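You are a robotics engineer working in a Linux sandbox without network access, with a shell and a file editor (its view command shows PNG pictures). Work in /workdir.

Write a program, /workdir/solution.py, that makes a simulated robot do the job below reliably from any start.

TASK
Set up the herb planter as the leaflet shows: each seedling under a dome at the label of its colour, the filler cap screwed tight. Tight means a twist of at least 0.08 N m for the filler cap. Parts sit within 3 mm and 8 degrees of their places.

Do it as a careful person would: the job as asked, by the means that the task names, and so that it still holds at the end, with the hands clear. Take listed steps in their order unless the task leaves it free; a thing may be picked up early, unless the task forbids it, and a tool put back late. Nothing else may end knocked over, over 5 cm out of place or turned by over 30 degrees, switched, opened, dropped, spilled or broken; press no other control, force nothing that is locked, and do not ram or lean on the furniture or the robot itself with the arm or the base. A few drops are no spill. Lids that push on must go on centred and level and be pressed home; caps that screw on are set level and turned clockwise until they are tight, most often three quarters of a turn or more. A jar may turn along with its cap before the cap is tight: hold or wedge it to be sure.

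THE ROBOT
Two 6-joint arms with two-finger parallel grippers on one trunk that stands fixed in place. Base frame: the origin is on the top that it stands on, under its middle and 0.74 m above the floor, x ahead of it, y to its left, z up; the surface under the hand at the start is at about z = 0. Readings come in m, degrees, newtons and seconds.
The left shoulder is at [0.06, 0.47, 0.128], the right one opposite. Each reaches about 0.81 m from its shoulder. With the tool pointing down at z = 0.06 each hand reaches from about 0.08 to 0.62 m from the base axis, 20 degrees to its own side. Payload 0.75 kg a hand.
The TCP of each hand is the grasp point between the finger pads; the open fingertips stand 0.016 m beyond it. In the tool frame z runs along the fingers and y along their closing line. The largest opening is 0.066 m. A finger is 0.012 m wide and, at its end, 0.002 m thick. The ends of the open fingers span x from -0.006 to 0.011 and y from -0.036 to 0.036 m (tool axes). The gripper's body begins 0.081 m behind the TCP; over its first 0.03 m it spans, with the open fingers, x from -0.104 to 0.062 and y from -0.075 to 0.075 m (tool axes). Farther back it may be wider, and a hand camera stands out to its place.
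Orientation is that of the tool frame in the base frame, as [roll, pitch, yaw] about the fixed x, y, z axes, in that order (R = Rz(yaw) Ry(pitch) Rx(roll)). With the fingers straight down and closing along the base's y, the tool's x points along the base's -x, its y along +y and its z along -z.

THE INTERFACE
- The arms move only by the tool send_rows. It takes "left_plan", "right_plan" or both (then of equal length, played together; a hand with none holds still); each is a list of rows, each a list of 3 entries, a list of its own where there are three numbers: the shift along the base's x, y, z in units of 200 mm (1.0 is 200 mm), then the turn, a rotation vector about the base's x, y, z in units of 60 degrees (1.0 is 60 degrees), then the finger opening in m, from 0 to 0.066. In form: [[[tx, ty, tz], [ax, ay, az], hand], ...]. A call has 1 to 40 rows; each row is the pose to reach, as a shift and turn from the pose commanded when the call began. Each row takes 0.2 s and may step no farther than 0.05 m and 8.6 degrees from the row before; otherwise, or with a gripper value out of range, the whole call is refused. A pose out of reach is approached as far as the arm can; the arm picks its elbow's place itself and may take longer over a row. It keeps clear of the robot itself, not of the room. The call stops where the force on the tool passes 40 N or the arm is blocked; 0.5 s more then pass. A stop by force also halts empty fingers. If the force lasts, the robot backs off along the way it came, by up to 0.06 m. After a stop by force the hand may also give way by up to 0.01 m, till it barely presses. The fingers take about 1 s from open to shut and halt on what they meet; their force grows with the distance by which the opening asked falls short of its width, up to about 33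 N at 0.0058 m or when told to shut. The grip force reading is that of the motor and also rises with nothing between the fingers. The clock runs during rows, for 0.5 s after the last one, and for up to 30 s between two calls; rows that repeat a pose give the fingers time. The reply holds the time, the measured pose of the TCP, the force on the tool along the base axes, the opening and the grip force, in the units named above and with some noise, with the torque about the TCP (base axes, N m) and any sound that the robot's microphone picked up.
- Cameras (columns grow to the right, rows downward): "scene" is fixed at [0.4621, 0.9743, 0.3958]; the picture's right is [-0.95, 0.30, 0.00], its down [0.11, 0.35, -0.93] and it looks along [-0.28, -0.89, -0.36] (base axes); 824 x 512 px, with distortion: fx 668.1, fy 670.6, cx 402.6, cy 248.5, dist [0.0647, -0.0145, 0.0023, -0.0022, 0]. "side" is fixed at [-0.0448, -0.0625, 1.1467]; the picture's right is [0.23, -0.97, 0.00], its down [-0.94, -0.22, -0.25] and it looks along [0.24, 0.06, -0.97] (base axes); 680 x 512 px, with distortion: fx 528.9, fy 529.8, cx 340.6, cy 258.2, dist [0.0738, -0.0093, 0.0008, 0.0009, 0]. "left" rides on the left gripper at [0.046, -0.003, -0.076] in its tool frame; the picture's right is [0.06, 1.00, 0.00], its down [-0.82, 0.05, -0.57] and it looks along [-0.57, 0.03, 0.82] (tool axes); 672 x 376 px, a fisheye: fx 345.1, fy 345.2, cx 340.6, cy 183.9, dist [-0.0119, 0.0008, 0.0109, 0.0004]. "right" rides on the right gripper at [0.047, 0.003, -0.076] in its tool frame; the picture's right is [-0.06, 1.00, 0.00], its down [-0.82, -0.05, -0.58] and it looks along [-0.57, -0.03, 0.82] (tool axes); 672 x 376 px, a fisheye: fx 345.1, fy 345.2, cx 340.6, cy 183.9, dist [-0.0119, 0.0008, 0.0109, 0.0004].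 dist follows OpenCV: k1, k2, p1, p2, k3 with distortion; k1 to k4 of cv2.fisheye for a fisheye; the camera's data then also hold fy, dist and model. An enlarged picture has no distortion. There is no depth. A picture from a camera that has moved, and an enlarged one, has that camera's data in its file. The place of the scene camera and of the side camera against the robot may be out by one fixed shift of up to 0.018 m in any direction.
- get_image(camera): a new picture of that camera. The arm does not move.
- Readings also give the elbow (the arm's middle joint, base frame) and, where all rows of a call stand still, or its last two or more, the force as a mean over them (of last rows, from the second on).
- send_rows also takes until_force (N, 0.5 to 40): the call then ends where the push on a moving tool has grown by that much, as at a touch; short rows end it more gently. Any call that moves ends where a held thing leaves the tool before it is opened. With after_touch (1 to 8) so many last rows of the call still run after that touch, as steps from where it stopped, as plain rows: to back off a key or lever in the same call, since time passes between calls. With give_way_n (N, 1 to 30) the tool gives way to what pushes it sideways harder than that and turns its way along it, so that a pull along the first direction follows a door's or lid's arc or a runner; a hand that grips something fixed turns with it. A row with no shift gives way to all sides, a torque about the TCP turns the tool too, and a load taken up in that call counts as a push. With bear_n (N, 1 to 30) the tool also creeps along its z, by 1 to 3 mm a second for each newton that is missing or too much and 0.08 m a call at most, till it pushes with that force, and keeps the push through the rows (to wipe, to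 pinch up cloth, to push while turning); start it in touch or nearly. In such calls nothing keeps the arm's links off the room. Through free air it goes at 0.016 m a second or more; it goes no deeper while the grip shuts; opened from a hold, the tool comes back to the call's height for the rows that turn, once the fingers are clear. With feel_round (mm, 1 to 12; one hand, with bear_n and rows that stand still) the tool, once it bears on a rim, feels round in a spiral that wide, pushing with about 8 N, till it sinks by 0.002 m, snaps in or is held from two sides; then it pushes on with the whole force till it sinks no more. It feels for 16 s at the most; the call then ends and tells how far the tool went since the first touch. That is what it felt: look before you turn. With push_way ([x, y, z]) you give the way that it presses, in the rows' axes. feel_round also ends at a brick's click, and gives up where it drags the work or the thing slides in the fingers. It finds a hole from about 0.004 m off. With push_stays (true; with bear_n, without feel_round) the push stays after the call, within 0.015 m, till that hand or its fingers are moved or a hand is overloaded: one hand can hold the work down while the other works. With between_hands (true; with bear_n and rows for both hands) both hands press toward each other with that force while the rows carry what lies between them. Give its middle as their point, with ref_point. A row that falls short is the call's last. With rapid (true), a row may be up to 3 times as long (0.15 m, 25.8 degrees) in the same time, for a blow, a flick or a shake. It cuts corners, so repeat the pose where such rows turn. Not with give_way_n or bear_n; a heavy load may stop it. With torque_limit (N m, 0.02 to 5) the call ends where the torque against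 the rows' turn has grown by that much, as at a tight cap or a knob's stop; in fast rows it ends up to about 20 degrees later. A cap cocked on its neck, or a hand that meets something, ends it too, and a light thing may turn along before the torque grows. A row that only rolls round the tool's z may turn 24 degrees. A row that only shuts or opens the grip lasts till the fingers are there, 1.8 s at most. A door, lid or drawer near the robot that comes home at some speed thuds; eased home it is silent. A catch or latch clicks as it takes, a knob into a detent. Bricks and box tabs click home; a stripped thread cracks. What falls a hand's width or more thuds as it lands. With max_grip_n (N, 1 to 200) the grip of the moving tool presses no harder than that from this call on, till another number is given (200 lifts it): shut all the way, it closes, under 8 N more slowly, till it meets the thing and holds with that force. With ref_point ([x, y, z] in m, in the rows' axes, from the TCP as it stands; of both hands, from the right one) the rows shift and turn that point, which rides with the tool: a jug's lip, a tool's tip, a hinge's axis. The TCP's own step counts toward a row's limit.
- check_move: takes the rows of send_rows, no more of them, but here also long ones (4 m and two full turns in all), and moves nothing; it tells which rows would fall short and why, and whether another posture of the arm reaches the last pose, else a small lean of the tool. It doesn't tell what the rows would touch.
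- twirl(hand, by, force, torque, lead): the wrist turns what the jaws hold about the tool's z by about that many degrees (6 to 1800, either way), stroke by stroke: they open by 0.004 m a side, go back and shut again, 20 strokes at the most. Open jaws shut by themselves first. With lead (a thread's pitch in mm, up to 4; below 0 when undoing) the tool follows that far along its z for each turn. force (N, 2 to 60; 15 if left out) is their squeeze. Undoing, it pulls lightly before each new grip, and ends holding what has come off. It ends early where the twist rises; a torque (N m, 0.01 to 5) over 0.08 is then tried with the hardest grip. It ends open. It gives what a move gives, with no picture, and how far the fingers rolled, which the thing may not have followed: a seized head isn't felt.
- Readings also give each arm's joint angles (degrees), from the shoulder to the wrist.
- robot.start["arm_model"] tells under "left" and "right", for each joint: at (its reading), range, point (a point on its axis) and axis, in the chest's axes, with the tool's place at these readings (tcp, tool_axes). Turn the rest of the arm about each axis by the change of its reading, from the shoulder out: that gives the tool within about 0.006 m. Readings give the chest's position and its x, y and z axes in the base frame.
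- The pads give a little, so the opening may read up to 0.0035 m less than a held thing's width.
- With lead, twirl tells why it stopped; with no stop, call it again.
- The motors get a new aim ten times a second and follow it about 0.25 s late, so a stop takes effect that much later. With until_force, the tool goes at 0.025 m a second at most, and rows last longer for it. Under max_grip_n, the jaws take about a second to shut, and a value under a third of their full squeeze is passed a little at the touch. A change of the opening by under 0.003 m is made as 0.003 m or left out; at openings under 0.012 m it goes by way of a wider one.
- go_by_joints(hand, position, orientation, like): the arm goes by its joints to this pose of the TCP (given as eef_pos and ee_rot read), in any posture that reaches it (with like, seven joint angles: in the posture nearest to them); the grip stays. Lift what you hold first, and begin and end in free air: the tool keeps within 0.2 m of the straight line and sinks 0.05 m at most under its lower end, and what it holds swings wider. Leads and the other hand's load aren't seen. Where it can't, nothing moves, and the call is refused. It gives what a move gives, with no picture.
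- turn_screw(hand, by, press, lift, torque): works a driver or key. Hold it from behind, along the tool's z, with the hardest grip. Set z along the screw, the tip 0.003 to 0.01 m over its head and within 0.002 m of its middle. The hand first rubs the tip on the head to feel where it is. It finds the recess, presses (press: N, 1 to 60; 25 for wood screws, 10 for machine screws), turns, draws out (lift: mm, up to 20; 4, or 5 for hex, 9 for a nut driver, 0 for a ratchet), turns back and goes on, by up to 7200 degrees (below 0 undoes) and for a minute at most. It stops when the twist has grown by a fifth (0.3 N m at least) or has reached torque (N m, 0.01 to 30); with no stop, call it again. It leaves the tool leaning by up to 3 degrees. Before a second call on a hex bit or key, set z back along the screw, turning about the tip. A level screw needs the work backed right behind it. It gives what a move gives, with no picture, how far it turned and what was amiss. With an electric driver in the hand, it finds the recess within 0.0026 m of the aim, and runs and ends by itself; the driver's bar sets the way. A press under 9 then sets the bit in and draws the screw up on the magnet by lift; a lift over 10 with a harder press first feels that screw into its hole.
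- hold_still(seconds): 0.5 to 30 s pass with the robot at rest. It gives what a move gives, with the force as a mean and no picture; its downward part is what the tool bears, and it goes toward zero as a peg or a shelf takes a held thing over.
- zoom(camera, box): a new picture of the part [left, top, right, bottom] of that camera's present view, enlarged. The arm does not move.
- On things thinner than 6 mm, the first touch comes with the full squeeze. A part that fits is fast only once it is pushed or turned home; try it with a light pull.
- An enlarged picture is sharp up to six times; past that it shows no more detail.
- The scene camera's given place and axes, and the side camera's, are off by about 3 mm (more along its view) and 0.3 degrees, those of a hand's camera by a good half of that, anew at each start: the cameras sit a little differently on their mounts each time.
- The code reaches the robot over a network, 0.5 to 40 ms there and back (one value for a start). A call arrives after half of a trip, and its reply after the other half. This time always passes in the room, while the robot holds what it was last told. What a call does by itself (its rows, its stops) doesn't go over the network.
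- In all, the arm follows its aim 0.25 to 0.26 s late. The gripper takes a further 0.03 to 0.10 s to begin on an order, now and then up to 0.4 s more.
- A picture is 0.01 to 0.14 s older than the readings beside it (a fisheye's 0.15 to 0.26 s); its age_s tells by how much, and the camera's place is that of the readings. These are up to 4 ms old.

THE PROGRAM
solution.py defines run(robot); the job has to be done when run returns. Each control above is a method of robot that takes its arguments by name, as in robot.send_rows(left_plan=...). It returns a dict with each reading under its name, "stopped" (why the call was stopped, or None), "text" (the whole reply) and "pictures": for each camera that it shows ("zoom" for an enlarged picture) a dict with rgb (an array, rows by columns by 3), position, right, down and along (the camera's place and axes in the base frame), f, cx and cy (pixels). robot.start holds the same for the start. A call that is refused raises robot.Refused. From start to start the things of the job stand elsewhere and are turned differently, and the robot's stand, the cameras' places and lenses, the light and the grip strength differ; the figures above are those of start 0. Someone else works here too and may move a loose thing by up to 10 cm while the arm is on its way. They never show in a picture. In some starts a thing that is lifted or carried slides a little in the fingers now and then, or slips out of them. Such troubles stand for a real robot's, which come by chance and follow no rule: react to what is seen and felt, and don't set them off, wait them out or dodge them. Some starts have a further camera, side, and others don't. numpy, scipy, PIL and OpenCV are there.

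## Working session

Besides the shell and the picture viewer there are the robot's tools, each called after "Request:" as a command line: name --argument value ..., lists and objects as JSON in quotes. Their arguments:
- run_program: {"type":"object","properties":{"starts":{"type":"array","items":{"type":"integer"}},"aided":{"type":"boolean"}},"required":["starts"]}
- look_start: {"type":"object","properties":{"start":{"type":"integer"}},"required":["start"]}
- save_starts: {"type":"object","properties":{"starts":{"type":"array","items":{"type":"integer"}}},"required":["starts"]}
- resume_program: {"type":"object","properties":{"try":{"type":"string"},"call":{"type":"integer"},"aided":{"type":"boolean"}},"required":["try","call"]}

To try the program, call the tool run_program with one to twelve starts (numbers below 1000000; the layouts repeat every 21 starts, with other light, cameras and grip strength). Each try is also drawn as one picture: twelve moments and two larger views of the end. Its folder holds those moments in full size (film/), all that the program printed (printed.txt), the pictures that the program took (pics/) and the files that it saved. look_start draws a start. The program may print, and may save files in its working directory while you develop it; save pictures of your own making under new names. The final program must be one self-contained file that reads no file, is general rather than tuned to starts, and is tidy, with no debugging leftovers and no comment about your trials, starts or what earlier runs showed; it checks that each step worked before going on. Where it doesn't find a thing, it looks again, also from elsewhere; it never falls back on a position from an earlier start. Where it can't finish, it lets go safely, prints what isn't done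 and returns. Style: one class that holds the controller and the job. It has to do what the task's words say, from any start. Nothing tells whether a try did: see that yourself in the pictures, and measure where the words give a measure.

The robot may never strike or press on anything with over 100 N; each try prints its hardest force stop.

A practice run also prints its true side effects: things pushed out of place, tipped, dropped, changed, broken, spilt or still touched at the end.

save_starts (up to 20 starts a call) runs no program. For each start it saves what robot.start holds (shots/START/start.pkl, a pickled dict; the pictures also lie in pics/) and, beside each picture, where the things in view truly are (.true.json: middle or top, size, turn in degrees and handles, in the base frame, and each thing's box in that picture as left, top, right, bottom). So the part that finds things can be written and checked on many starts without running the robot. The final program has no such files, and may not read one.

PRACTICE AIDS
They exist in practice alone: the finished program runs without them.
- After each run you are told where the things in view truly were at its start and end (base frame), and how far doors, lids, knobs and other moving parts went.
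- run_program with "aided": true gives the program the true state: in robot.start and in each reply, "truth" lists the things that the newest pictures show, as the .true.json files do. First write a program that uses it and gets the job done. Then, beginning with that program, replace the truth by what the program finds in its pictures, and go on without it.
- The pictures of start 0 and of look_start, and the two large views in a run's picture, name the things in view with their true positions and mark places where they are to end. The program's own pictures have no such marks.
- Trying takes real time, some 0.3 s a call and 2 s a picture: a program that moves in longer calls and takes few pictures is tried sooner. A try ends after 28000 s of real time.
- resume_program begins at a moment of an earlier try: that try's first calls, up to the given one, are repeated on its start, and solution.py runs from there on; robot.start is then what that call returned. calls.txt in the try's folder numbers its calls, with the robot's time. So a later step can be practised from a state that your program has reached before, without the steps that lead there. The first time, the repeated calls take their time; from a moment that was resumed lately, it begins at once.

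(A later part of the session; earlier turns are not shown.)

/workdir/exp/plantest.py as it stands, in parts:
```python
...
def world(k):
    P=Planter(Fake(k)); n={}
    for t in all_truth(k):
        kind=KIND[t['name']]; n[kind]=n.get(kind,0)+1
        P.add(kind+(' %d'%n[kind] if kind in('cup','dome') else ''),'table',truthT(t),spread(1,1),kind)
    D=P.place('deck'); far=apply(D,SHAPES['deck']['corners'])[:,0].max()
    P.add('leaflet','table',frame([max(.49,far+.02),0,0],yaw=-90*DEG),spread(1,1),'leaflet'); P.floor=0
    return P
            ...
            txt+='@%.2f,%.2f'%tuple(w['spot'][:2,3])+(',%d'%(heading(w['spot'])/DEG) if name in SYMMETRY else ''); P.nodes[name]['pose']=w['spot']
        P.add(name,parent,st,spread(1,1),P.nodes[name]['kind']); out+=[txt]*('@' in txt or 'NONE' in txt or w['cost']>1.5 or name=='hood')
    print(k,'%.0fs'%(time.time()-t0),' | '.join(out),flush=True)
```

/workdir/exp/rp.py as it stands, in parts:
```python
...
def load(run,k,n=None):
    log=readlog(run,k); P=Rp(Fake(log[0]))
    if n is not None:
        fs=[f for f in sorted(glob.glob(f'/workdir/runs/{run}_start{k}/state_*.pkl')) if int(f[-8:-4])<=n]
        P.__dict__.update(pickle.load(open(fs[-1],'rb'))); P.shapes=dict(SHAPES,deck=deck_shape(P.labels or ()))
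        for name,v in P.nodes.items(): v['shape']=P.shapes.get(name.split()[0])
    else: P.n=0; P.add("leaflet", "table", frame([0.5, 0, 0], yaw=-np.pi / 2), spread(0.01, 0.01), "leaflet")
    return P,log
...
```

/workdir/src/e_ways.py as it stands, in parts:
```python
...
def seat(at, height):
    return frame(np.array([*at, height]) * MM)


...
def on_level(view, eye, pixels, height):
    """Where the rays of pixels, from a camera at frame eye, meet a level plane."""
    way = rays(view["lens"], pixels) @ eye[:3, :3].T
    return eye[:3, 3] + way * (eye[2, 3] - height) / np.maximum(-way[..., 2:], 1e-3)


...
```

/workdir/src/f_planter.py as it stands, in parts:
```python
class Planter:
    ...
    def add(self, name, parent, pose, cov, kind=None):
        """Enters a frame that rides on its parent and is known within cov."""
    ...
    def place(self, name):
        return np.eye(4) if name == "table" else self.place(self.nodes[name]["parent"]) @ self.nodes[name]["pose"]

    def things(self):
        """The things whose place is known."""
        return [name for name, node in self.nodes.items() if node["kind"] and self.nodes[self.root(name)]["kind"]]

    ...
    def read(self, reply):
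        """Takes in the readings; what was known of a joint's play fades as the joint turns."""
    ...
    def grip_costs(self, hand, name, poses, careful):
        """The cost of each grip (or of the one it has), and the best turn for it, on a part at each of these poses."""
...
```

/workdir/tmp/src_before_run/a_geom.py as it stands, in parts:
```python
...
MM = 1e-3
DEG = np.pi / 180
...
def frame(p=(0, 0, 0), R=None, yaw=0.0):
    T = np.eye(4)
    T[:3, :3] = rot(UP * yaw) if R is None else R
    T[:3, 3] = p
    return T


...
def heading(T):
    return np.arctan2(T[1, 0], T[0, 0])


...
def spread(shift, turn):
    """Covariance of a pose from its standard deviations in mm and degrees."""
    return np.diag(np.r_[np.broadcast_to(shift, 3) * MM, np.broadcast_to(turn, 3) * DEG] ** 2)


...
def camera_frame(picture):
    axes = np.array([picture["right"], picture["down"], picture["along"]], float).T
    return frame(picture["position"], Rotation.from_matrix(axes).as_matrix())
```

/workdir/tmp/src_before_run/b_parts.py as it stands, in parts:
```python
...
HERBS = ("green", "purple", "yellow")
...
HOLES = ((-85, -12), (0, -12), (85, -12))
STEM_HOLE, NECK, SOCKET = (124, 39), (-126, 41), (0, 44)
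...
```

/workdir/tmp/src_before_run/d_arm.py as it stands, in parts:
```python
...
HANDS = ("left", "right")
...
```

```bash
cd /workdir && sed -n 260,500p src/f_planter.py
```

```text
        reply = self.send(hand, aims + [aims[-1], aims[-1], aims[-1] - way * friction * EASE_OFF], **options)
        if free and way.any():
            self.learn_leads(hand, reached - start, reached - self.arms[hand]["q"], way)
        return reply

    def travel(self, hand, goal):
        """Goes to a posture, over and round what is in the way."""
        corners, spare = self.route(hand, goal)
        if spare < -0.012:
            raise RuntimeError(f"no free way for the {hand} arm")
        path, last = [], self.arms[hand]["q"]
        for corner in corners:
            turn = np.abs(corner - last)
            if turn.max() > 0.02 * DEG or corner is corners[-1]:
                steps = max(turn @ SWING / 0.05, np.sqrt(turn @ SWING / 0.005), turn.max() / (7 * DEG))
                path += [last + (corner - last) * share for share in eased(steps)]
                last = corner
        self.follow(hand, path)

    def steer(self, hand, goal, free=True, stride=0.012):
        """Takes the tool straight to a frame nearby; returns the shift that is still missing."""
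        start = self.place(hand)
        d = motion(start, goal)
        shares = eased(max(np.linalg.norm(d[:3]) / stride, np.linalg.norm(d[3:]) / (5 * DEG)))
        self.follow(hand, self.posture(hand, np.array([start @ step(d * share) for share in shares])), free)
        return goal[:3, 3] - self.place(hand)[:3, 3]

    def settle(self, hand, goal, sideways, upward, tip=(0, 0, 0), free=True):
        """Steers to a frame till a point that rides on the tool is that near its place; returns what is missing."""
        for _ in range(4):
            self.steer(hand, goal, free)
            missing = apply(goal, tip) - apply(self.place(hand), tip)
            if np.linalg.norm(missing[:2]) < sideways and abs(missing[2]) < upward or not free and missing[2] < -0.003:
                break
        return missing

    def grip(self, hand, opening, **options):
        """Opens or shuts the fingers, with the push taken off the joints."""
        arm = self.arms[hand]
        arm["opening"] = float(opening)
        self.send(hand, [arm["q"] + self.leads(hand, arm["q"])[0]] * (4 if opening else 9), **options)

    def park(self, hand):
        home = self.posture(hand, frame([0.28, 0.44 * SIDE[hand], 0.3], tool_axes(0)))
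        if np.abs(home - self.arms[hand]["q"]).max() > 8 * DEG:
            self.travel(hand, home)

    def make_way(self, hand):
        """Parks the other arm, and this one first if it bars that."""
        try:
            self.park(OTHER[hand])
        except RuntimeError:
            self.park(hand)
            self.park(OTHER[hand])

    # -------------------------------------------------------------- looking

    def look(self, hand, point=None, span=0.1):
        """A picture of the hand's camera; with a point, an enlarged one of that much around it."""
        arm = self.arms[hand]
        if point is None:
            picture = self.call("get_image", camera=hand)["pictures"][hand]
            gain = table_gain(picture["rgb"])
            arm["gain"] = arm["gain"] if gain is None else gain
        else:
            lens = self.robot.start["pictures"][hand]
            point, size = apply(inv(self.place(hand + " camera")), point), np.array(lens["rgb"].shape[1::-1])
            half = np.clip(span / 2 * lens["f"] / np.linalg.norm(point), 45, 180)
            middle = np.clip(project(lens, point), half, size - half)
            box = [int(value) for value in (*(middle - half), *(middle + half))]
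            picture = self.call("zoom", camera=hand, box=box)["pictures"]["zoom"]
        return dict(rgb=(picture["rgb"] * arm["gain"]).astype(np.float32), lens=picture, maps={}, hand=hand,
                    blur=1.0 if point is None else 1.5, turn=inv(camera_frame(picture)) @ arm["tool"] @ arm["mount"])

    def eye(self, view):
        return self.place(view["hand"] + " camera") @ inv(view["turn"])

    def in_sight(self, view, things):
        """Of things (shape, place), those that a view may show, with their poses in its axes."""
        into, lens, near = inv(self.eye(view)), view["lens"], []
        field = np.hypot(lens["cx"], lens["cy"]) / lens["f"]
        for model, T in things:
            middle = apply(into @ T, model["middle"])
            distance = np.linalg.norm(middle)
            if distance < model["radius"] or np.arccos(middle[2] / distance) < field + np.arcsin(model["radius"] / distance):
                near.append((model, into @ T))
        return near

    def robot_shapes(self, view):
        return self.fixtures + self.arm_shapes(OTHER[view["hand"]]) + self.arm_shapes(view["hand"])[-2:]

    def measure(self, view, name, leeway):
        """Fits a thing in a view, allowing for that much more than is known of its place."""
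        T, H = self.relation(view["hand"] + " camera", name)
        others = self.in_sight(view, self.standing([name]) + self.robot_shapes(view))
        known = H @ self.cov @ H.T
        found = fit(view, self.nodes[name]["shape"], view["turn"] @ T, known + leeway, others)
        if found is None or found["edges"]["weight"].sum() < 14:
            return None
        soften = np.linalg.inv(np.eye(6) + 0.12 * found["info"] @ spread(0.15, 0.08)) * 0.12
        info, vector = soften @ found["info"], soften @ found["vector"]
        surprise = vector @ (np.linalg.solve(info + np.linalg.inv(spread(40, 30)), vector)
                             - np.linalg.solve(np.eye(6) + known @ info, known @ vector))
        return dict(found, info=info, vector=vector, surprise=surprise,
                    good=found["share"] > CUES[self.nodes[name]["kind"]][3])

    def track(self, view, name, leeway=None):
        """Corrects a thing's place from a view: True if it is seen, False if it is not where it should show, and
        None if the view does not show that place. With leeway it may have moved by that much."""
        found = self.measure(view, name, spread(0.4, 0.3))
        if found and leeway is not None:
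            farther = self.measure(view, name, leeway)
            if farther and farther["share"] > found["share"] + 0.08:
                found = farther
        if not found or not found["good"]:
            if found and found["share"] < 0.15 and found["shown"] > 0.7 and self.nodes[name]["parent"] == "table":
                self.gone.add(name)
            return found and False
        self.gone.discard(name)
        if found["surprise"] > 22:
            if leeway is None:
                return False
            self.loosen(name, leeway)
        self.observe(view["hand"] + " camera", name, found["info"], found["vector"])
        return True

    def find_tips(self, view):
        """Corrects the camera's place on the hand from the open fingertips."""
        T, H = self.relation(view["hand"] + " camera", view["hand"])
        found = fit(view, TIPS, view["turn"] @ T, H @ self.cov @ H.T + spread(0.3, 0.05))
        if found and found["share"] > 0.75:
            soften = np.linalg.inv(np.eye(6) + 0.3 * found["info"] @ spread((0.3, 0.2, 0.5), 0.2)) * 0.3
            self.observe(view["hand"] + " camera", view["hand"], soften @ found["info"], soften @ found["vector"])

    def viewpoint(self, hand, point, distance, slant=25 * DEG, bearing=None, about=()):
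        """A posture from which the camera sees a point past all things but those that the look is about, as near
        to that distance, that slant from upright and that bearing as it can."""
        yaws, slants, distances = [a.ravel() for a in np.meshgrid(
            np.arange(24) * 15 * DEG, np.arange(-35, 76, 10) * DEG, distance * np.array([0.8, 1, 1.25, 1.6, 2.1]))]
        sights = np.stack([np.sin(slants) * np.cos(yaws), np.sin(slants) * np.sin(yaws), -np.cos(slants)], 1)
        eyes = point - sights * distances[:, None]
        tools = joint(2, yaws) @ joint(1, SIGHT - slants) @ frame(R=tool_axes(0))
        tools[:, :3, 3] = eyes - tools[:, :3, :3] @ self.nodes[hand + " camera"]["pose"][:3, 3]
        q = self.posture(hand, tools)
        cost = (strain(q) + 4 * np.log(distances / distance) ** 2 + ((np.abs(slants) - slant) / (25 * DEG)) ** 2
                + 0.6 * np.abs(q - self.arms[hand]["q"]) @ SWING)
        if bearing is not None:
            cost += 2 * np.sin(yaws - bearing) ** 2
        order = np.argsort(cost)[:np.isfinite(cost).sum()]
        screens = self.obstacles(hand, about)
        for some in np.array_split(order, len(order) // 25 + 1) if len(order) else ():
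            lines = eyes[some, None] + (point - eyes[some, None]) * np.linspace(0, 0.9, 30)[:, None]
            for k in some[(self.room(hand, q[some]) > 0.03) & (clearance(lines, screens) > 0.008)][:4]:
                if self.route(hand, q[k])[1] > -0.005:
                    return q[k]
        raise RuntimeError("no place to look from")

    def inspect(self, hand, point, distance, **wishes):
        """Goes to where the hand's camera sees a point, and takes a picture."""
        posture = self.viewpoint(hand, np.array(point, float), distance, **wishes)
        self.arms[hand]["opening"] = WIDE_OPEN
        self.travel(hand, posture)
        return self.look(hand)

    def nearer_hand(self, point):
        """The empty hand on a point's side, with the other arm out of its way."""
        hand = min(HANDS, key=lambda hand: (bool(self.arms[hand]["holds"]), -SIDE[hand] * point[1]))
        self.make_way(hand)
        return hand

    # -------------------------------------------------------------- planning

    def grip_costs(self, hand, name, poses, careful):
        """The cost of each grip (or of the one it has), and the best turn for it, on a part at each of these poses."""
        model, how = self.nodes[name]["shape"], HANDLING[self.nodes[name]["kind"]]
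        grips = inv(self.nodes[name]["pose"])[None] if self.arms[hand]["holds"] == name else how["grips"]
        tools = poses[:, None, None] @ how["turns"] @ grips[:, None]
        above = tools.copy()
        above[..., 2, 3] += max(how["rise"], how["hover"])
        q = self.posture(hand, tools)
        slant = np.arccos(np.clip(-tools[..., 2, 2], -1, 1))
        cost = strain(q) + 0.5 * strain(self.posture(hand, above)) + (slant / (40 * DEG)) ** 2
        cost += 0.1 * np.abs(q[..., 5]) + 0.3 * (tools[..., 2, 0] < -0.1)
        for k, pose in enumerate(poses) if careful else ():
            able = np.isfinite(cost[k])
            if able.any():
                others = self.standing([name]) + self.fixtures
                fingers = carried(tools[k][able], hand_points(how["opening"])[len(PALM["points"]):])
                rest = np.concatenate([carried(tools[k][able], PALM["points"]),
                                       carried(self.body(hand, q[k][able])[1], LINK["points"])], 1)
                cost[k][able] += crowding(fingers, others, 0.3 * MM, 6 * MM)
                cost[k][able] += crowding(rest, others + [(model, pose)], 5 * MM, 25 * MM)
        return cost.min(-1), cost.argmin(-1)

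    def free_spots(self, name):
        """Poses on the table where a part could be put down."""
        node = self.nodes[name]
        yaws = np.arange(0, 360, 15) * DEG if node["kind"] in SYMMETRY else [0]
        spots = np.array([frame([x, y, 0], yaw=yaw) for x in np.arange(0.08, 0.58, 0.03)
                          for y in np.arange(-0.45, 0.46, 0.03) for yaw in yaws])
        points = node["shape"]["points"]
        points = points[np.unique((points / 0.025).round(), axis=0, return_index=True)[1]]
        return spots[clearance(carried(spots, points), self.standing([name]) + self.fixtures) > 0.02]

    def plan(self, name, goal):
        """How to take a part to its goal, or else to a spot on the table from where it can be taken there: cost,
        hand, the tool's frame in the part's axes, and that spot."""
        ends = {hand: self.grip_costs(hand, name, np.array([self.place(name), goal]), True) for hand in HANDS}
        how = HANDLING[self.nodes[name]["kind"]]

        def way(cost, hand, grip, spot=None):
            return dict(cost=cost, hand=hand, hold=how["turns"][ends[hand][1][0, grip]] @ how["grips"][grip], spot=spot)

        best = min((way(cost, hand, grip) for hand in HANDS for grip, cost in enumerate(ends[hand][0].sum(0))),
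                   key=lambda option: option["cost"])
        if best["cost"] < RELAY_COST + 1:
            return best
        spots = self.free_spots(name)

        def legs(poses, careful):
            totals = np.array([self.grip_costs(hand, name, poses, careful)[0][:, None] + ends[hand][0] for hand in HANDS])
            return totals.min((0, 3)).sum(1) + RELAY_COST, totals[:, 0, 0]

        hopes = legs(spots, False)[0] if len(spots) else []
        for k in np.argsort(hopes)[:60]:
            if hopes[k] > best["cost"] - 0.3:
                break
            (cost,), first = legs(spots[k:k + 1], True)
            if cost < best["cost"]:
                side, grip = np.unravel_index(first.argmin(), first.shape)
                best = way(cost, HANDS[side], grip, spots[k])
        return best
```

```bash
cd /workdir && cat src/g_job.py
```

```text
    # -------------------------------------------------------------- finding things

    def review(self, view, apart=()):
        """Corrects the places of the standing things in a view; tells for each whether it is seen."""
        eye, seen = self.eye(view)[:3, 3], {}
        for name in self.things():
            node, T = self.nodes[name], self.place(name)
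            if name in ("leaflet", *apart) or node["parent"] in HANDS or np.linalg.norm(T[:3, 3] - eye) > 0.5:
                continue
            if self.in_sight(view, [(node["shape"], T)]):
                seen[name] = self.track(view, name)
        return seen

    def candidates(self, view, kind, level):
        """Fits of a thing that stands at this level, the best one for each patch of its colour in a view."""
        model, (colour, _, width, needed), eye = self.shapes[kind], CUES[kind], self.eye(view)
        alike = [(other, T) for other, T in self.standing() if other is SHAPES["leaflet"] or colour in other["colours"]]
        others = self.in_sight(view, self.standing() + self.robot_shapes(view))
        H = self.relation("table", view["hand"] + " camera")[1][3:]
        skew_view = np.sqrt(np.trace(H @ self.cov @ H.T) / 3) / DEG + 0.3
        count = SYMMETRY.get(kind, 36)
        for spot in cue_spots(view, moved(eye, -UP * level), kind, self.in_sight(view, alike + self.robot_shapes(view))):
            poses = [frame([*spot[:2], level], yaw=yaw * DEG) @ frame(-model["middle"] * [1, 1, 0])
                     for yaw in range(0, 360 // count, 10)]
            ranked = sweep(view, eye, model, poses, model["radius"] * 0.9 if width > 20 else 0.03)
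            fits = []
            for score, T in ranked[:4 if count == 1 else 2]:
                if score > 0.25:
                    leeway = spread((6, 6, 2 + 4 * skew_view), (skew_view, skew_view, 4 if count < 36 else 0.01))
                    fits.append(fit(view, model, inv(eye) @ T, leeway, others))
            fits = [found for found in fits if found and found["share"] > needed + 0.05 and found["shown"] > 0.55]
            if fits:
                yield max(fits, key=lambda found: found["share"] * found["length"])

    def search(self, view, name):
        """Looks in a view for a thing on the table, or for the planter by its deck."""
        kind = name.split()[0]
        sign, offset = ("deck", self.nodes["deck"]["pose"]) if name == "tank" and "deck" in self.done else (kind, np.eye(4))
        for found in self.candidates(view, sign, offset[2, 3]):
            T = self.eye(view) @ found["pose"] @ inv(offset)
            level = frame([*T[:2, 3], 0.002 if kind in HERBS else 0], yaw=heading(T))
            inner = apply(level, SHAPES[kind]["middle"] + (SHAPES[kind]["corners"] - SHAPES[kind]["middle"]) * 0.6)
            taken = self.standing(["leaflet", *(["tray"] if kind in HERBS else HERBS if kind == "tray" else [])])
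            if clearance(inner, taken + self.fixtures) < 0 or kind in HERBS and band_colour(view, found["pose"]) != kind:
                continue
            turn = heading(self.place(name)) - heading(T) if name in self.nodes else 0
            alike = frame(yaw=turn - wrap(turn, 2 * np.pi / SYMMETRY.get(kind, 24)))
            level, T = level @ alike, T @ alike
            self.add(name, "table", level, spread((80, 80, 2.5 if kind in HERBS else 0.2),
                                                  (0.15, 0.15, 20 if kind in SYMMETRY else 0.01)), kind)
            self.constrain(view["hand"] + " camera", name, np.eye(6), motion(level, T), [4 * MM] * 3 + [2 * DEG] * 3)
            self.track(view, name if sign == kind else sign)
            return

    def find_leaflet(self, view):
        """The leaflet stands behind the deck; its place matters only for keeping clear of it."""
        eye, model = self.eye(view), SHAPES["leaflet"]
        poses = [frame([0.55, 0, 0], yaw=yaw * DEG) for yaw in range(-102, -77, 3)]
        others = self.in_sight(view, self.standing(["leaflet"]) + self.robot_shapes(view))
        found = fit(view, model, inv(eye) @ sweep(view, eye, model, poses, 0.13)[0][1],
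                    spread((10, 8, 1), (0.5, 0.5, 2)), others)
        if found and found["length"] > self.nodes["leaflet"].get("length", 60) and found["share"] > CUES["leaflet"][3]:
            T = eye @ found["pose"]
            self.nodes["leaflet"].update(pose=frame([*T[:2, 3], 0], yaw=heading(T)), length=found["length"])

    def find_sleeve(self, bearing):
        """Turns the tank's frame so that its sleeve, a bright rim round a dark hole, is under the deck's small hole."""
        contrasts = []
        for side in (1, -1):
            home = seat(np.multiply(STEM_HOLE, side), 0)
            top = apply(self.place("tank") @ home, UP * 0.034)
            view = self.inspect(self.nearer_hand(top), top, 0.24, slant=15 * DEG, bearing=bearing)
            self.review(view)
            pose, ring = inv(self.eye(view)) @ self.place("tank") @ home, SHAPES["sleeve"]["edges"]["P"]
            rim, hole = [sample(view["rgb"], project(view["lens"], apply(pose, ring * [k, k, 1]))[None]).sum(-1)
                         for k in (1.12, 0.8)]
            contrasts.append(np.percentile(np.log((rim + 9) / (hole + 9)), 35))
        self.note("sleeve", contrasts)
        if max(contrasts) > max(min(contrasts), 0) + 0.1:
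            self.turn_frame("tank", np.pi * np.argmax(contrasts))
            self.add("sleeve", "tank", seat(STEM_HOLE, 0), spread((0.2, 0.2, 0.05), 0.01), "sleeve")

    def find_post(self, bearing):
        """The post stands in the middle of its stand, one way or the other."""
        top, shares = apply(self.place("stand"), UP * 0.15), []
        view = self.inspect(self.nearer_hand(top), top, 0.2, slant=30 * DEG, bearing=bearing)
        self.review(view)
        view = self.look(view["hand"], top, 0.09)
        for yaw in (0, np.pi / 2):
            self.add("post", "stand", frame([0, 0, 4 * MM], yaw=yaw), spread((0.5, 0.5, 0.3), (0.5, 0.5, 2)), "post")
            found = self.measure(view, "post", spread(0.3, 0.1))
            shares.append(found["share"] if found else np.nan)
        self.nodes["post"].update(pose=frame([0, 0, 4 * MM], yaw=np.argmax(shares) * np.pi / 2), kind=None)
        self.note("post", shares)
        if np.max(shares) > max(np.min(shares) + 0.15, 0.6):
            self.nodes["post"]["kind"] = "post"
            self.track(view, "post")

    def read_labels(self, view):
        """The labels' colours along the deck; their lettering pales them, so they are told apart by rank."""
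        pose = inv(self.eye(view)) @ self.place("deck")
        across = np.stack(np.meshgrid(np.arange(-24, 25, 2), np.arange(-59, -47, 2), 14), -1).reshape(-1, 3)
        pixels = project(view["lens"], apply(pose, (across + np.array([[[x, 0, 0]] for x, _ in HOLES])) * MM))
        colours = np.log(sample(view["rgb"], pixels).mean(1) + 4)
        red, blue = (colours[:, [0, 2]] - colours[:, [1]]).T
        places = [red.argmin(), blue.argmax(), blue.argmin()]
        if sorted(places) == [0, 1, 2] and red.min() < -0.08 and blue.max() > 0.04 and blue.min() < -0.8:
            self.labels = [HERBS[places.index(k)] for k in range(3)]
            self.nodes["deck"]["shape"] = self.shapes["deck"] = deck_shape(self.labels)

    def missing(self):
        found = [name for name, node in self.nodes.items() if node["kind"]] + ["labels"] * bool(self.labels)
        return [name for name in ("deck", "labels", "tank", *LOOSE, "sleeve", "post") if name not in found]

    def take_in(self, view, wanted=("deck", "tank", *LOOSE)):
        """Learns all that a view tells about the things that are known and those that are missing."""
        self.review(view)
        for name in wanted:
            if name in self.missing() and (name == "deck" or "deck" in self.nodes):
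                self.search(view, name)
        if "deck" in self.things() and not self.labels:
            self.read_labels(view)

    def survey(self):
        """Finds every part; the views of the planter, from several sides, also show the arms' errors."""
        self.add("leaflet", "table", frame([0.5, 0, 0], yaw=-np.pi / 2), spread(0.01, 0.01), "leaflet")
        for hand in HANDS:
            self.park(hand)
        for hand in HANDS:
            for x, distance, slant, bearing in ((0.43, 0.4, 20, 0), (0.25, 0.36, 10, 0), (0.36, 0.36, 35, 90), (0.33, 0.34, 25, -45)):
                view = self.inspect(hand, (x, 0, 0.01), distance, slant=slant * DEG, bearing=bearing * SIDE[hand] * DEG)
                self.find_tips(view)
                self.take_in(view, ["deck", "tank"])
                if x > 0.4 and "deck" in self.things():
                    self.find_leaflet(view)
            for x, y in ((0.4, 0.36), (0.26, 0.3), (0.12, 0.26), (0.54, 0.4), (0.38, 0.56)):
                self.take_in(self.inspect(hand, (x, y * SIDE[hand], 0.03), 0.34, bearing=0))
            self.park(hand)

    def lose(self, name):
        """Notes that a thing, with what rides on it, is not where it was thought to be."""
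        self.nodes[name]["kind"] = None
        self.gone.discard(name)
        return RuntimeError(f"the {name} is not where it was")

    def look_again(self, view, name):
        """Tries whether a lost thing shows at its old place after all, by itself or by what rides on it."""
        self.nodes[name]["kind"] = name.split()[0]
        if not self.track(view, "deck" if name == "tank" and "deck" in self.done else name, NUDGE):
            self.lose(name)

    def find_missing(self):
        """Looks for what is missing: from several sides where it was last, then all over the table."""
        grid = [(x, y, 0.03) for y in (-0.5, -0.3, -0.1, 0.1, 0.3, 0.5) for x in (0.12, 0.3, 0.48)]
        tries = {}
        for name in list(self.gone):
            self.lose(name)
        while self.missing():
            self.floor, name = SAFE_HEIGHT, self.missing()[0]
            k = tries[name] = tries.get(name, -1) + 1
            if k > len(grid) + 6:
                return False
            bearing, known = k * 50 * DEG, "deck" if name == "labels" else name
            if name == "sleeve" and name not in self.nodes:
                self.find_sleeve(bearing)
            elif name == "post" and self.nodes.get(name, dict(parent="stand"))["parent"] == "stand":
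                self.find_post(bearing)
            else:
                near = known in self.nodes and k < 6
                point = apply(self.place(known), SHAPES[known.split()[0]]["middle"]) if near else grid[k % len(grid)]
                view = self.inspect(self.nearer_hand(point), point, 0.28 + 0.08 * (k % 2), bearing=bearing, about=[known])
                if near and name in self.nodes:
                    self.look_again(view, name)
                self.take_in(view)
        self.floor = 0.0
        return True

    def confirm(self, view, name):
        """Makes sure of a part's place in a close view."""
        if not self.track(view, name, NUDGE):
            if self.root(name) == "stand":
                self.lose("stand")
            raise self.lose(name)
        self.review(view, [name])

    def confirm_site(self, view, name):
        """Makes sure that the planter, of which this is a part, still stands where it did."""
        for leeway, play in ((SHOVE / 400, 0), (SHOVE / 10, 3), (SHOVE, 6)):
            self.loosen("tank", leeway)
            self.loosen(view["hand"], np.diag(np.r_[np.zeros(12), play * JOINT_ERROR[12:]] ** 2))
            seen = [result for other, result in self.review(view).items() if other in ("tank", "deck", name)]
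            if True in seen or False not in seen:
                return
        raise self.lose("tank")

    # -------------------------------------------------------------- handling

    def close_on(self, hand, name, hold):
        """Comes down on a part and grips it, with the tool at frame hold in the part's axes."""
        arm, node = self.arms[hand], self.nodes[name]
        how, planned = HANDLING[node["kind"]], self.place(name)
        self.make_way(hand)
        arm["opening"] = WIDE_OPEN
        self.travel(hand, self.posture(hand, moved(planned @ hold, UP * how["hover"])))
        self.confirm(self.look(hand), name)
        if np.linalg.norm(motion(planned, self.place(name))[:3]) > 0.012:
            raise RuntimeError(f"the {name} was moved")
        arm["opening"] = how["opening"]
        self.settle(hand, moved(self.place(name) @ hold, UP * (how["hover"] - 0.018)), 3 * MM, 3 * MM, FINGERTIP)
        self.confirm(self.look(hand), name)
        missing = self.settle(hand, self.place(name) @ hold, 1.2 * MM, 0.9 * MM, FINGERTIP, free=False)
        if np.linalg.norm(missing) > 3 * MM:
            raise RuntimeError(f"the fingers met something at the {name}")
        self.grip(hand, 0, max_grip_n=how["force"])
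        if not -0.005 < arm["width"] - np.linalg.norm(hold[:2, 1] * how["width"]) < 0.002:
            raise RuntimeError(f"the {name} is not in the grip")

    def pick(self, hand, name, hold):
        """Grips a part and lifts it free."""
        node = self.nodes[name]
        how = HANDLING[node["kind"]]
        self.close_on(hand, name, hold)
        self.attach(name, hand)
        self.arms[hand]["holds"] = name
        self.loosen(name, spread((0.6, 2, 0.4), (1.5, 1.5, 2 if node["kind"] in SYMMETRY else 0.01)))
        closing = node["pose"][1, :3]
        rows = [np.r_[closing, np.cross(how["point"], closing)], np.r_[0, 0, 0, np.cross(UP, closing)]]
        offsets = [-apply(node["pose"], how["point"])[1], -closing[2]]
        if node["kind"] in SYMMETRY:
            across = np.eye(3)[np.abs(closing[:2]).argmin()]
            rows, offsets = rows + [np.r_[0, 0, 0, np.cross(across, closing)]], offsets + [-closing @ across]
        self.constrain(hand, name, rows, offsets, [0.4 * MM, 1 * DEG, 0.7 * DEG][:len(rows)])
        self.steer(hand, moved(self.place(hand), UP * how["rise"]))

    def line_up(self, view, name, parent):
        """Corrects a held part's place in the fingers and that of its seat; tells whether the part is seen."""
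        self.review(view) if parent == "table" else self.confirm_site(view, parent)
        return self.track(view, name, SLIP)

    def watch(self, hand, name, parent):
        """Lets the other hand look at a held part and its seat from the side."""
        foot = self.place(name)[:3, 3]
        self.line_up(self.inspect(OTHER[hand], foot, 0.2, slant=55 * DEG, about=[name, parent]), name, parent)
        self.line_up(self.look(OTHER[hand], foot, 0.11), name, parent)

    def put(self, hand, name, parent, home, careful=False):
        """Sets the held part down at frame home in its parent's axes, and lets go."""
        arm, node = self.arms[hand], self.nodes[name]
        how = HANDLING[node["kind"]]
        entry = 0 if parent == "table" else how["entry"]
        cost, turn = self.grip_costs(hand, name, (self.place(parent) @ home)[None], True)
        if not np.isfinite(cost[0, 0]):
            raise RuntimeError(f"the {name} cannot be set down from this grip")
        self.turn_frame(name, -heading(how["turns"][turn[0, 0]]))

        def tool_at(height):
            return self.place(parent) @ moved(home, UP * height) @ inv(node["pose"])

        self.make_way(hand)
        self.travel(hand, self.posture(hand, tool_at(how["rise"])))
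        self.loosen(name, spread(0.3, (0.5, 0.5, 0.01)))
        self.line_up(self.look(hand), name, parent)
        self.settle(hand, tool_at(entry + 0.009), 3 * MM, 3 * MM, node["pose"][:3, 3])
        seen = self.line_up(self.look(hand), name, parent)
        if parent != "table" and (careful or not seen or self.doubt(parent, name) > how["slack"] / 3):
            self.watch(hand, name, parent)
        self.settle(hand, tool_at(entry + 0.003), how["slack"] / 2, 1.5 * MM, node["pose"][:3, 3])
        for height in np.linspace(entry + 0.003, -0.003, int(entry / 0.009 + 2.6))[1:]:
            self.steer(hand, tool_at(height), free=False)
            reached = motion(self.place(parent) @ home, self.place(name))[2]
            self.note("lower", name, height, reached)
            if reached > height + 0.0045:
                break
        if reached > 0.004:
            self.steer(hand, tool_at(how["rise"]), free=False)
            raise RuntimeError(f"the {name} does not go home")
        self.grip(hand, how["opening"])
        arm["holds"] = None
        if parent == "table":
            T = self.place(name)
            self.add(name, parent, frame([*T[:2, 3], 0], yaw=heading(T)),
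                     spread((2, 2, 0.2), (0.15, 0.15, 1.5 if node["kind"] in SYMMETRY else 0.01)), node["kind"])
        else:
            self.attach(name, parent)
            self.loosen(name, spread((1, 1, 2), (2, 2, 1 if node["kind"] in SYMMETRY else 0.01)))
            self.constrain(parent, name, np.eye(6), motion(node["pose"], home), [0.8 * MM, 0.8 * MM, 2 * MM] + [1 * DEG] * 3)
            self.loosen(self.root(parent), SHOVE / 40)
        self.withdraw(hand, name)

    def withdraw(self, hand, name):
        """Lifts the open hand off a part and looks how that stands."""
        self.steer(hand, moved(self.place(hand), UP * HANDLING[self.nodes[name]["kind"]]["hover"]))
        self.grip(hand, WIDE_OPEN)
        view = self.look(hand)
        self.review(view, [name])
        if not self.track(view, name, NUDGE):
            raise self.lose(name)

    def put_aside(self, hand):
        """Sets what a hand holds down on a free spot of the table."""
        name = self.arms[hand]["holds"]
        spots = self.free_spots(name)
        cost = self.grip_costs(hand, name, spots, False)[0][:, 0]
        spots = spots[np.argsort(cost + 3 * np.linalg.norm(spots[:, :3, 3] - self.place(name)[:3, 3], axis=1))[:40]]
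        self.put(hand, name, "table", spots[self.grip_costs(hand, name, spots, True)[0][:, 0].argmin()])

    def note(self, *facts):
        pass

    def recover(self):
        """Brings both hands into free air after a step went wrong."""
        for hand, arm in self.arms.items():
            name = arm["holds"]
            if name:
                self.grip(hand, 0)
                if arm["width"] < HANDLING[name.split()[0]]["width"].min() - 0.005:
                    self.attach(name, "table")
                    self.lose(name)
                    arm["holds"] = None
            if not arm["holds"] and arm["opening"] == 0:
                self.grip(hand, min(arm["width"] + 0.02, WIDE_OPEN))
            if self.room(hand, arm["q"]) < 0.012:
                self.steer(hand, moved(self.place(hand), UP * 0.04), free=False)

    # -------------------------------------------------------------- the job

    def steps(self):
        """Each part with what it goes on and its frame there, in the leaflet's order."""
        yield "float", "tank", seat(STEM_HOLE, 8)
        yield "deck", "tank", seat((0, 0), 64)
        yield "cap", "deck", seat(NECK, 18.5)
        for k in range(3):
            yield f"cup {k + 1}", "deck", seat(HOLES[k], -22)
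        for k in range(3):
            yield (self.labels or HERBS)[k], f"cup {k + 1}", seat((0, 0), 4)
        for k in range(3):
            yield f"dome {k + 1}", f"cup {k + 1}", seat((0, 0), 39)
        yield "post", "deck", seat(SOCKET, 14)
        yield "hood", "post", seat((0, 0), 134)

    def seated(self, name, parent, home):
        if name not in self.things() or self.nodes[name]["parent"] != parent:
            return False
        off = motion(home, self.nodes[name]["pose"])
        turn = off[3:] if name in SYMMETRY else off[3:5]
        return np.linalg.norm([*off[:2], max(off[2], 0)]) < 2.6 * MM and np.linalg.norm(turn) < 5 * DEG

    def install(self, name, parent, home, attempt):
        """Takes a part to its seat, or to a spot on the table from where that can be reached."""
        holders = [hand for hand in HANDS if self.arms[hand]["holds"]]
        if holders and attempt % 3:
            self.put(holders[0], name, parent, home, careful=True)
        elif holders:
            self.put_aside(holders[0])
        else:
            way = self.plan(name, self.place(parent) @ home)
            if not np.isfinite(way["cost"]):
                raise RuntimeError(f"no way to bring the {name} to its place")
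            self.pick(way["hand"], name, way["hold"])
            self.put(way["hand"], name, *((parent, home) if way["spot"] is None else ("table", way["spot"])))

    def plan_stroke(self):
        """The hand, and its frame on the cap, from which it can turn farthest clockwise; with that angle."""
        yaws = -np.arange(72) * 10 * DEG
        holds = joint(2, yaws) @ frame([0, 0, 0.02], tool_axes(0))
        options = []
        for hand in HANDS:
            q = self.posture(hand, self.place("cap") @ holds)
            others = self.standing(["cap", "deck", "tank"]) + self.fixtures
            cost = strain(q) + crowding(carried(self.place("cap") @ holds, hand_points(0.05)), others, 5 * MM, 20 * MM)
            for first in range(36):
                count = np.argmin((cost[first:] < 1.5) & (q[first:, 5] >= q[first, 5]) & (yaws[first] - yaws[first:] < 5.5))
                options.append((min(count, 25) - 10 * cost[first], hand, holds[first], (count - 1) * 10 * DEG))
        return max(options, key=lambda option: option[0])[1:]

    def screw_cap(self):
        """One stroke on the cap; True if the cap is then down on the deck and has twice stood the twist."""
        hand, hold, angle = self.plan_stroke()
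        if angle < 30 * DEG:
            raise RuntimeError("no room to turn the cap")
        self.close_on(hand, "cap", hold)
        arm, start, stops = self.arms[hand], self.arms[hand]["q"], []
        sink = self.posture(hand, moved(self.place(hand), -UP * MM)) - start
        while len(stops) < 2 or stops[-1] - stops[-2] > 8 * DEG:
            turns = np.arange(arm["q"][5] - start[5], angle, 3 * DEG)[1:]
            path = [start + sink * (1 + CAP_PITCH * turn / (2 * np.pi)) + turn * np.eye(6)[5] for turn in turns]
            if not path or not self.follow(hand, path, free=False, torque_limit=TIGHT)["stopped"]:
                stops = []
                break
            stops.append(arm["q"][5] - start[5])
        self.note("screw", (arm["q"][5] - start[5]) / DEG, np.array(stops) / DEG)
        self.grip(hand, HANDLING["cap"]["opening"])
        self.loosen("cap", spread((0.5, 0.5, 2), (1, 1, 0.01)))
        self.loosen("tank", SHOVE / 4)
        self.withdraw(hand, "cap")
        return bool(stops) and self.nodes["cap"]["pose"][2, 3] < 15.6 * MM

    def finish(self, name, parent, home):
        """Works at one step till it is done, making good what goes wrong; False if it cannot be done."""
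        for attempt in range(14):
            try:
                if not self.find_missing():
                    return False
                if not self.seated(name, parent, home):
                    self.install(name, parent, home, attempt)
                if self.seated(name, parent, home) and (name != "cap" or self.screw_cap()):
                    return True
            except RuntimeError as trouble:
                print(f"{name}: {trouble}")
                self.recover()
        return False

    def run(self):
        try:
            self.survey()
            for name, parent, home in self.steps():
                if not self.finish(name, parent, home):
                    break
                self.done.append(name)
            for hand in HANDS:
                if self.arms[hand]["holds"]:
                    self.put_aside(hand)
            for hand in HANDS:
                self.park(hand)
        except RuntimeError as trouble:
            print(trouble)
        left = [name for name, _, _ in self.steps() if name not in self.done]
        print("Not done: " + ", ".join(left) if left else "The planter is set up.")


def run(robot):
    Planter(robot).run()
```

```bash
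cd /workdir && sed -i "s/out+=\[txt\]\*('@' in txt or 'NONE' in txt or w\['cost'\]>1.5 or name=='hood')/out+=[txt]*bool('@' in txt or 'NONE' in txt or w['cost']>1.5 or name=='hood')/" exp/plantest.py && (python3 exp/plantest.py 0 1 2 3 4 5 6 7 8 9 > tmp/p1.txt 2>&1 & python3 exp/plantest.py 10 11 12 13 14 15 16 17 18 19 > tmp/p2.txt 2>&1; wait); cat tmp/p1.txt tmp/p2.txt | cut -c1-330
```

```text
0 21s cap: r+0(2.4)@0.35,-0.00 l+0(0.3) | dome 1: l+29(1.6) | hood: l+0x(0.1)
1 5s cap: r+37(2.5) | post: r+29(1.6) | hood: l+7(0.5)
2 6s hood: l+7(0.6)
3 12s cup 3: l+29(1.5) | yellow: l+29(1.7) | hood: l+0(2.3)@0.14,-0.06,-105 r-7(0.8)
4 7s hood: l-14(1.1)
5 17s cap: r+0(2.4)@0.08,-0.09 l+0(0.3) | dome 1: r+37(2.1) | post: r+29(1.6) | hood: l+0x(0.2)
6 5s cap: r+29(2.0) | hood: l+14x(0.9)
7 6s yellow: l+37(2.3) | hood: l-29(2.0)
8 5s hood: l+7x(0.9)
9 5s hood: l+37(2.1)
10 6s cup 3: l+37(2.1) | yellow: l+37(2.2) | hood: l+37(2.2)
11 6s cap: r+29(1.9) | hood: l+14(1.0)
12 19s green: l+29(1.5) | hood: NONE
13 12s cup 3: l+37(2.1) | yellow: l+37(2.5) | hood: l+0x(2.1)@0.08,-0.09,-14 r+0x(0.2)
14 6s cup 3: l+29(2.0) | yellow: l+37(2.1) | hood: l+37(2.3)
15 18s float: r+29(1.5) | deck: r+22(2.5)@0.56,-0.42,45 r+0(0.1) | dome 3: r+29(1.6) | hood: l+0x(0.2)
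16 6s cup 3: l+29(1.6) | yellow: l+29(1.8) | hood: l+37(2.2)
17 7s hood: l+14(0.7)
18 6s hood: l+22(1.2)
19 5s hood: l+29(1.6)
```

```bash
cd /workdir && cat > exp/h12.py <<'E'
import sys
exec(open('/workdir/exp/plantest.py').read().split("if __name__")[0])
k=int(sys.argv[1]); P=world(k)
for n in P.things(): print(n,P.place(n)[:3,3]/MM,'%.0f'%(heading(P.place(n))/DEG))
jobs=[('float','tank',seat(STEM_HOLE,4)),('deck','tank',seat((0,0),64)),('cap','deck',seat(NECK,17))]
jobs+=[('cup %d'%(i+1),'deck',seat(HOLES[i],-22)) for i in range(3)]+[(HERBS[i],'cup %d'%(i+1),seat((0,0),3)) for i in range(3)]
jobs+=[('dome %d'%(i+1),'cup %d'%(i+1),seat((0,0),39)) for i in range(3)]+[('post','deck',seat(SOCKET,14))]
for name,parent,st in jobs: P.add(name,parent,st,spread(1,1),P.nodes[name]['kind'])
goal=P.place('post')@seat((0,0),134); print('goal',goal[:3,3]/MM,heading(goal)/DEG)
for hand in HANDS:
  for careful in (False,True):
    c,t=P.grip_costs(hand,'hood',np.array([P.place('hood'),goal]),careful)
    print(hand,careful); print(np.where(np.isfinite(c),c,99).reshape(2,4,-1).round(1))
E
python3 exp/h12.py 12; ls shots/12/pics
```

```text
tank [232. -67.   0.] 93
float [ 328. -253.    0.] 31
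deck [402. -55.   0.] 90
cup 1 [ 54. 187.   0.] 149
green [376. 176.   4.] -90
dome 1 [ 219. -286.    0.] -27
cup 2 [75. 87.  0.] 28
purple [169. 361.   0.] -115
dome 2 [ 317. -331.    0.] -155
cup 3 [153. 219.   0.] 69
yellow [376. 251.   4.] -20
dome 3 [ 236. -434.    0.] 168
post [ 380. -491.    4.] -106
hood [662.34 255.92   0.  ] -96
cap [ 449. -391.    0.] 89
tray [376. 251.   0.] -90
leaflet [490.   0.   0.] -90
goal [188.06 -69.3  212.  ] 93.0
left False
[[[99.  99.  99.  99.  99.  99.  99.  99.  99.  99.  99.  99.  99.  99.  99.  99.  99. ]
  [99.  99.  99.  99.  99.  99.  99.  99.  99.  99.  99.   0.7  0.9  1.2  1.8  3.2 99. ]
  [99.  99.  99.  99.  99.  99.  99.  99.  99.  99.  99.  99.  99.  99.  99.  99.  99. ]
  [99.   3.   1.7  1.1  0.8  0.8  1.9 99.  99.  99.  99.  99.  99.  99.  99.  99.  99. ]]

 [[ 2.7  2.   1.6  1.6  1.7  1.9 99.  99.  99.  99.  99.  99.  99.  99.  99.  99.  99. ]
  [99.  99.  99.  99.  99.  99.  99.  99.  99.  99.  99.  99.  99.  99.  99.  99.  99. ]
  [99.  99.  99.  99.  99.  99.  99.  99.  99.  99.  99.   0.8  0.9  1.2  1.6  2.1  2.7]
  [99.  99.  99.  99.  99.  99.  99.  99.  99.  99.  99.  99.  99.  99.  99.  99.  99. ]]]
left True
[[[99.  99.  99.  99.  99.  99.  99.  99.  99.  99.  99.  99.  99.  99.  99.  99.  99. ]
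  [99.  99.  99.  99.  99.  99.  99.  99.  99.  99.  99.  99.  99.  99.  99.  99.  99. ]
  [99.  99.  99.  99.  99.  99.  99.  99.  99.  99.  99.  99.  99.  99.  99.  99.  99. ]
  [99.  99.  99.  99.  99.  99.  99.  99.  99.  99.  99.  99.  99.  99.  99.  99.  99. ]]

 [[ 2.9  2.2  1.6  1.6  1.7  1.9 99.  99.  99.  99.  99.  99.  99.  99.  99.  99.  99. ]
  [99.  99.  99.  99.  99.  99.  99.  99.  99.  99.  99.  99.  99.  99.  99.  99.  99. ]
  [99.  99.  99.  99.  99.  99.  99.  99.  99.  99.  99.   0.8  0.9  1.2  1.7  2.2  2.9]
  [99.  99.  99.  99.  99.  99.  99.  99.  99.  99.  99.  99.  99.  99.  99.  99.  99. ]]]
right False
[[[99.  99.  99.  99.  99.  99.  99.  99.  99.  99.  99.  99.  99.  99.  99.  99.  99. ]
  [99.  99.  99.  99.  99.  99.  99.  99.  99.  99.  99.  99.  99.  99.  99.  99.  99. ]
  [99.  99.  99.  99.  99.  99.  99.  99.  99.  99.  99.  99.  99.  99.  99.  99.  99. ]
  [99.  99.  99.  99.  99.  99.  99.  99.  99.  99.  99.  99.  99.  99.  99.  99.  99. ]]

 [[99.  99.  99.  99.  99.  99.  99.   0.2  0.   0.4  0.5  0.7  0.9  1.2  1.6  2.1  2.7]
  [ 2.4  1.9  1.4  1.   0.7  0.5  0.3  0.2  0.2  0.5  0.7  1.   1.5 99.  99.  99.  99. ]
  [ 2.4  1.9  1.5  1.1  0.8  0.6  0.4  0.3  0.3  0.8 99.  99.  99.  99.  99.  99.  99. ]
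  [99.  99.  99.  99.   1.2  0.6  0.3  0.2  0.1  0.5  0.6  0.8  1.   1.3  1.7  2.2  2.7]]]
right True
[[[99.  99.  99.  99.  99.  99.  99.  99.  99.  99.  99.  99.  99.  99.  99.  99.  99. ]
  [99.  99.  99.  99.  99.  99.  99.  99.  99.  99.  99.  99.  99.  99.  99.  99.  99. ]
  [99.  99.  99.  99.  99.  99.  99.  99.  99.  99.  99.  99.  99.  99.  99.  99.  99. ]
  [99.  99.  99.  99.  99.  99.  99.  99.  99.  99.  99.  99.  99.  99.  99.  99.  99. ]]

 [[99.  99.  99.  99.  99.  99.  99.   0.2  0.   0.4  0.5  0.7  0.9  1.2  1.7  2.2  2.8]
  [ 2.4  1.9  1.4  1.   0.7  0.5  0.3  0.2  0.2  0.5  0.7  1.   1.5 99.  99.  99.  99. ]
  [ 2.6  2.1  1.5  1.1  0.8  0.6  0.4  0.3  0.3  0.8 99.  99.  99.  99.  99.  99.  99. ]
  [99.  99.  99.  99.   1.2  0.6  0.3  0.2  0.1  0.5  0.6  0.8  1.   1.3  1.7  2.2  2.8]]]
000_left.json
000_left.png
000_left.true.json
000_right.json
000_right.png
000_right.true.json
000_scene.json
000_scene.png
000_scene.true.json
000_side.json
000_side.png
000_side.true.json
```

```bash
cd /workdir && python3 -c "
import cv2,numpy as np
a=cv2.imread('shots/12/pics/000_side.png');b=cv2.imread('shots/12/pics/000_scene.png')
cv2.imwrite('tmp/m.jpg',np.hstack([a,b]))
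import json
for t in json.load(open('shots/12/pics/000_side.true.json'))['things']:
    if 'hood' in t['name'] or 'leaf' in t['name']: print(t)
"
```

```text
{'name': 'lamp hood', 'centre': [0.633, 0.259, 0.015], 'size': [0.23, 0.085, 0.03], 'yaw': -96.0, 'tilt': 0, 'foot_top_z': [0.0, 0.03], 'box': [235, 102, 290, 152]}
```

View /workdir/tmp/m.jpg

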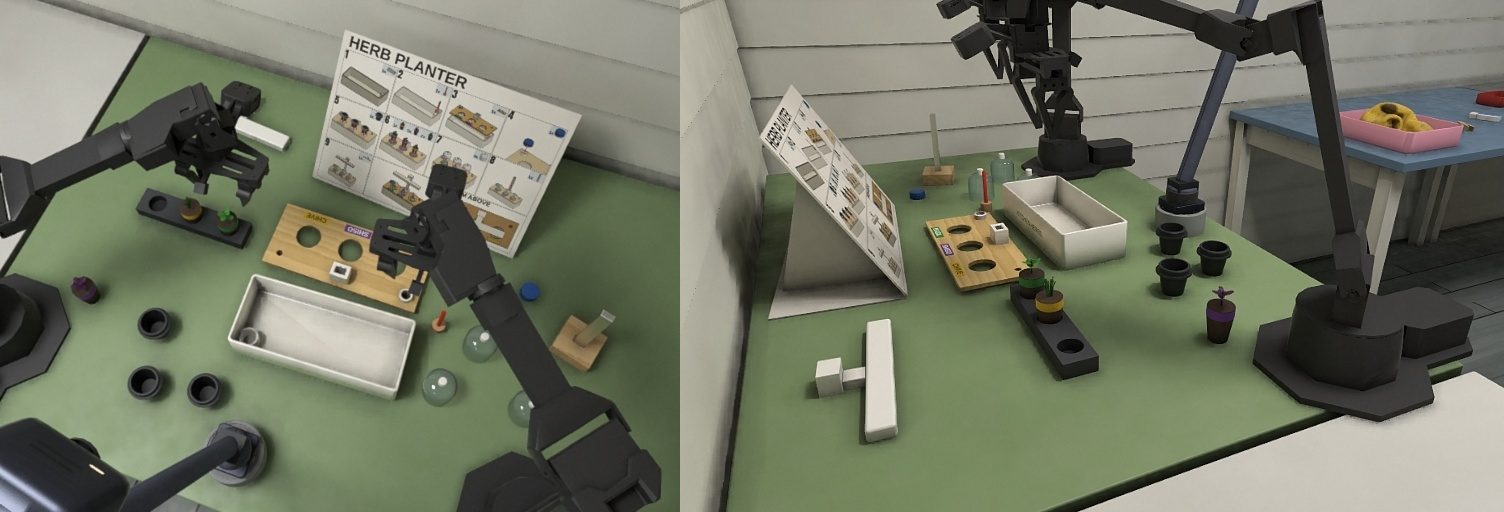

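```bash
cd /workdir && cat >> exp/h12.py <<'E'
import cv2
# leaflet foot corners from the side picture
st=pickle.load(open(f'/workdir/shots/{k}/start.pkl','rb')); pic=st['pictures']['side']; eye=camera_frame(pic)
print(on_level(dict(lens=pic),eye,np.array([[312,180],[515,255.]]),0)/MM)
pic=st['pictures']['scene']; eye=camera_frame(pic)
print('wall',on_level(dict(lens=pic),eye,np.array([[722-680,500],[752-680,250.]]),0)/MM)
for y in (0,-.03,-.055):
    P.nodes['leaflet']['pose']=frame([.49,y,0],yaw=-90*DEG)
    c,t=P.grip_costs('left','hood',np.array([P.place('hood')]),True); print(y,np.where(np.isfinite(c),c,99).reshape(4,-1)[[1,3]].round(1))
E
python3 exp/h12.py 12 | tail -12
```

```text
  [ 2.6  2.1  1.5  1.1  0.8  0.6  0.4  0.3  0.3  0.8 99.  99.  99.  99.  99.  99.  99. ]
  [99.  99.  99.  99.   1.2  0.6  0.3  0.2  0.1  0.5  0.6  0.8  1.   1.3  1.7  2.2  2.8]]]
[[ 537.05   68.58    0.  ]
 [ 514.79 -355.48    0.  ]]
wall [[ 758.03  365.38    0.  ]
 [ 763.11 -278.53    0.  ]]
0 [[99. 99. 99. 99. 99. 99. 99. 99. 99. 99. 99. 99. 99. 99. 99. 99. 99.]
 [99. 99. 99. 99. 99. 99. 99. 99. 99. 99. 99. 99. 99. 99. 99. 99. 99.]]
-0.03 [[99.  99.  99.  99.  99.  99.  99.  99.  99.  99.  99.  99.  99.  99.  99.   3.8 99. ]
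 [99.  99.  99.  99.  99.  99.  99.  99.  99.  99.  99.  99.  99.  99.  99.  99.  99. ]]
-0.055 [[99.  99.  99.  99.  99.  99.  99.  99.  99.  99.  99.   0.8  0.9  1.2  1.8  3.3 99. ]
 [99.  99.   1.7  1.1  0.8  0.8  1.9 99.  99.  99.  99.  99.  99.  99.  99.  99.  99. ]]
```

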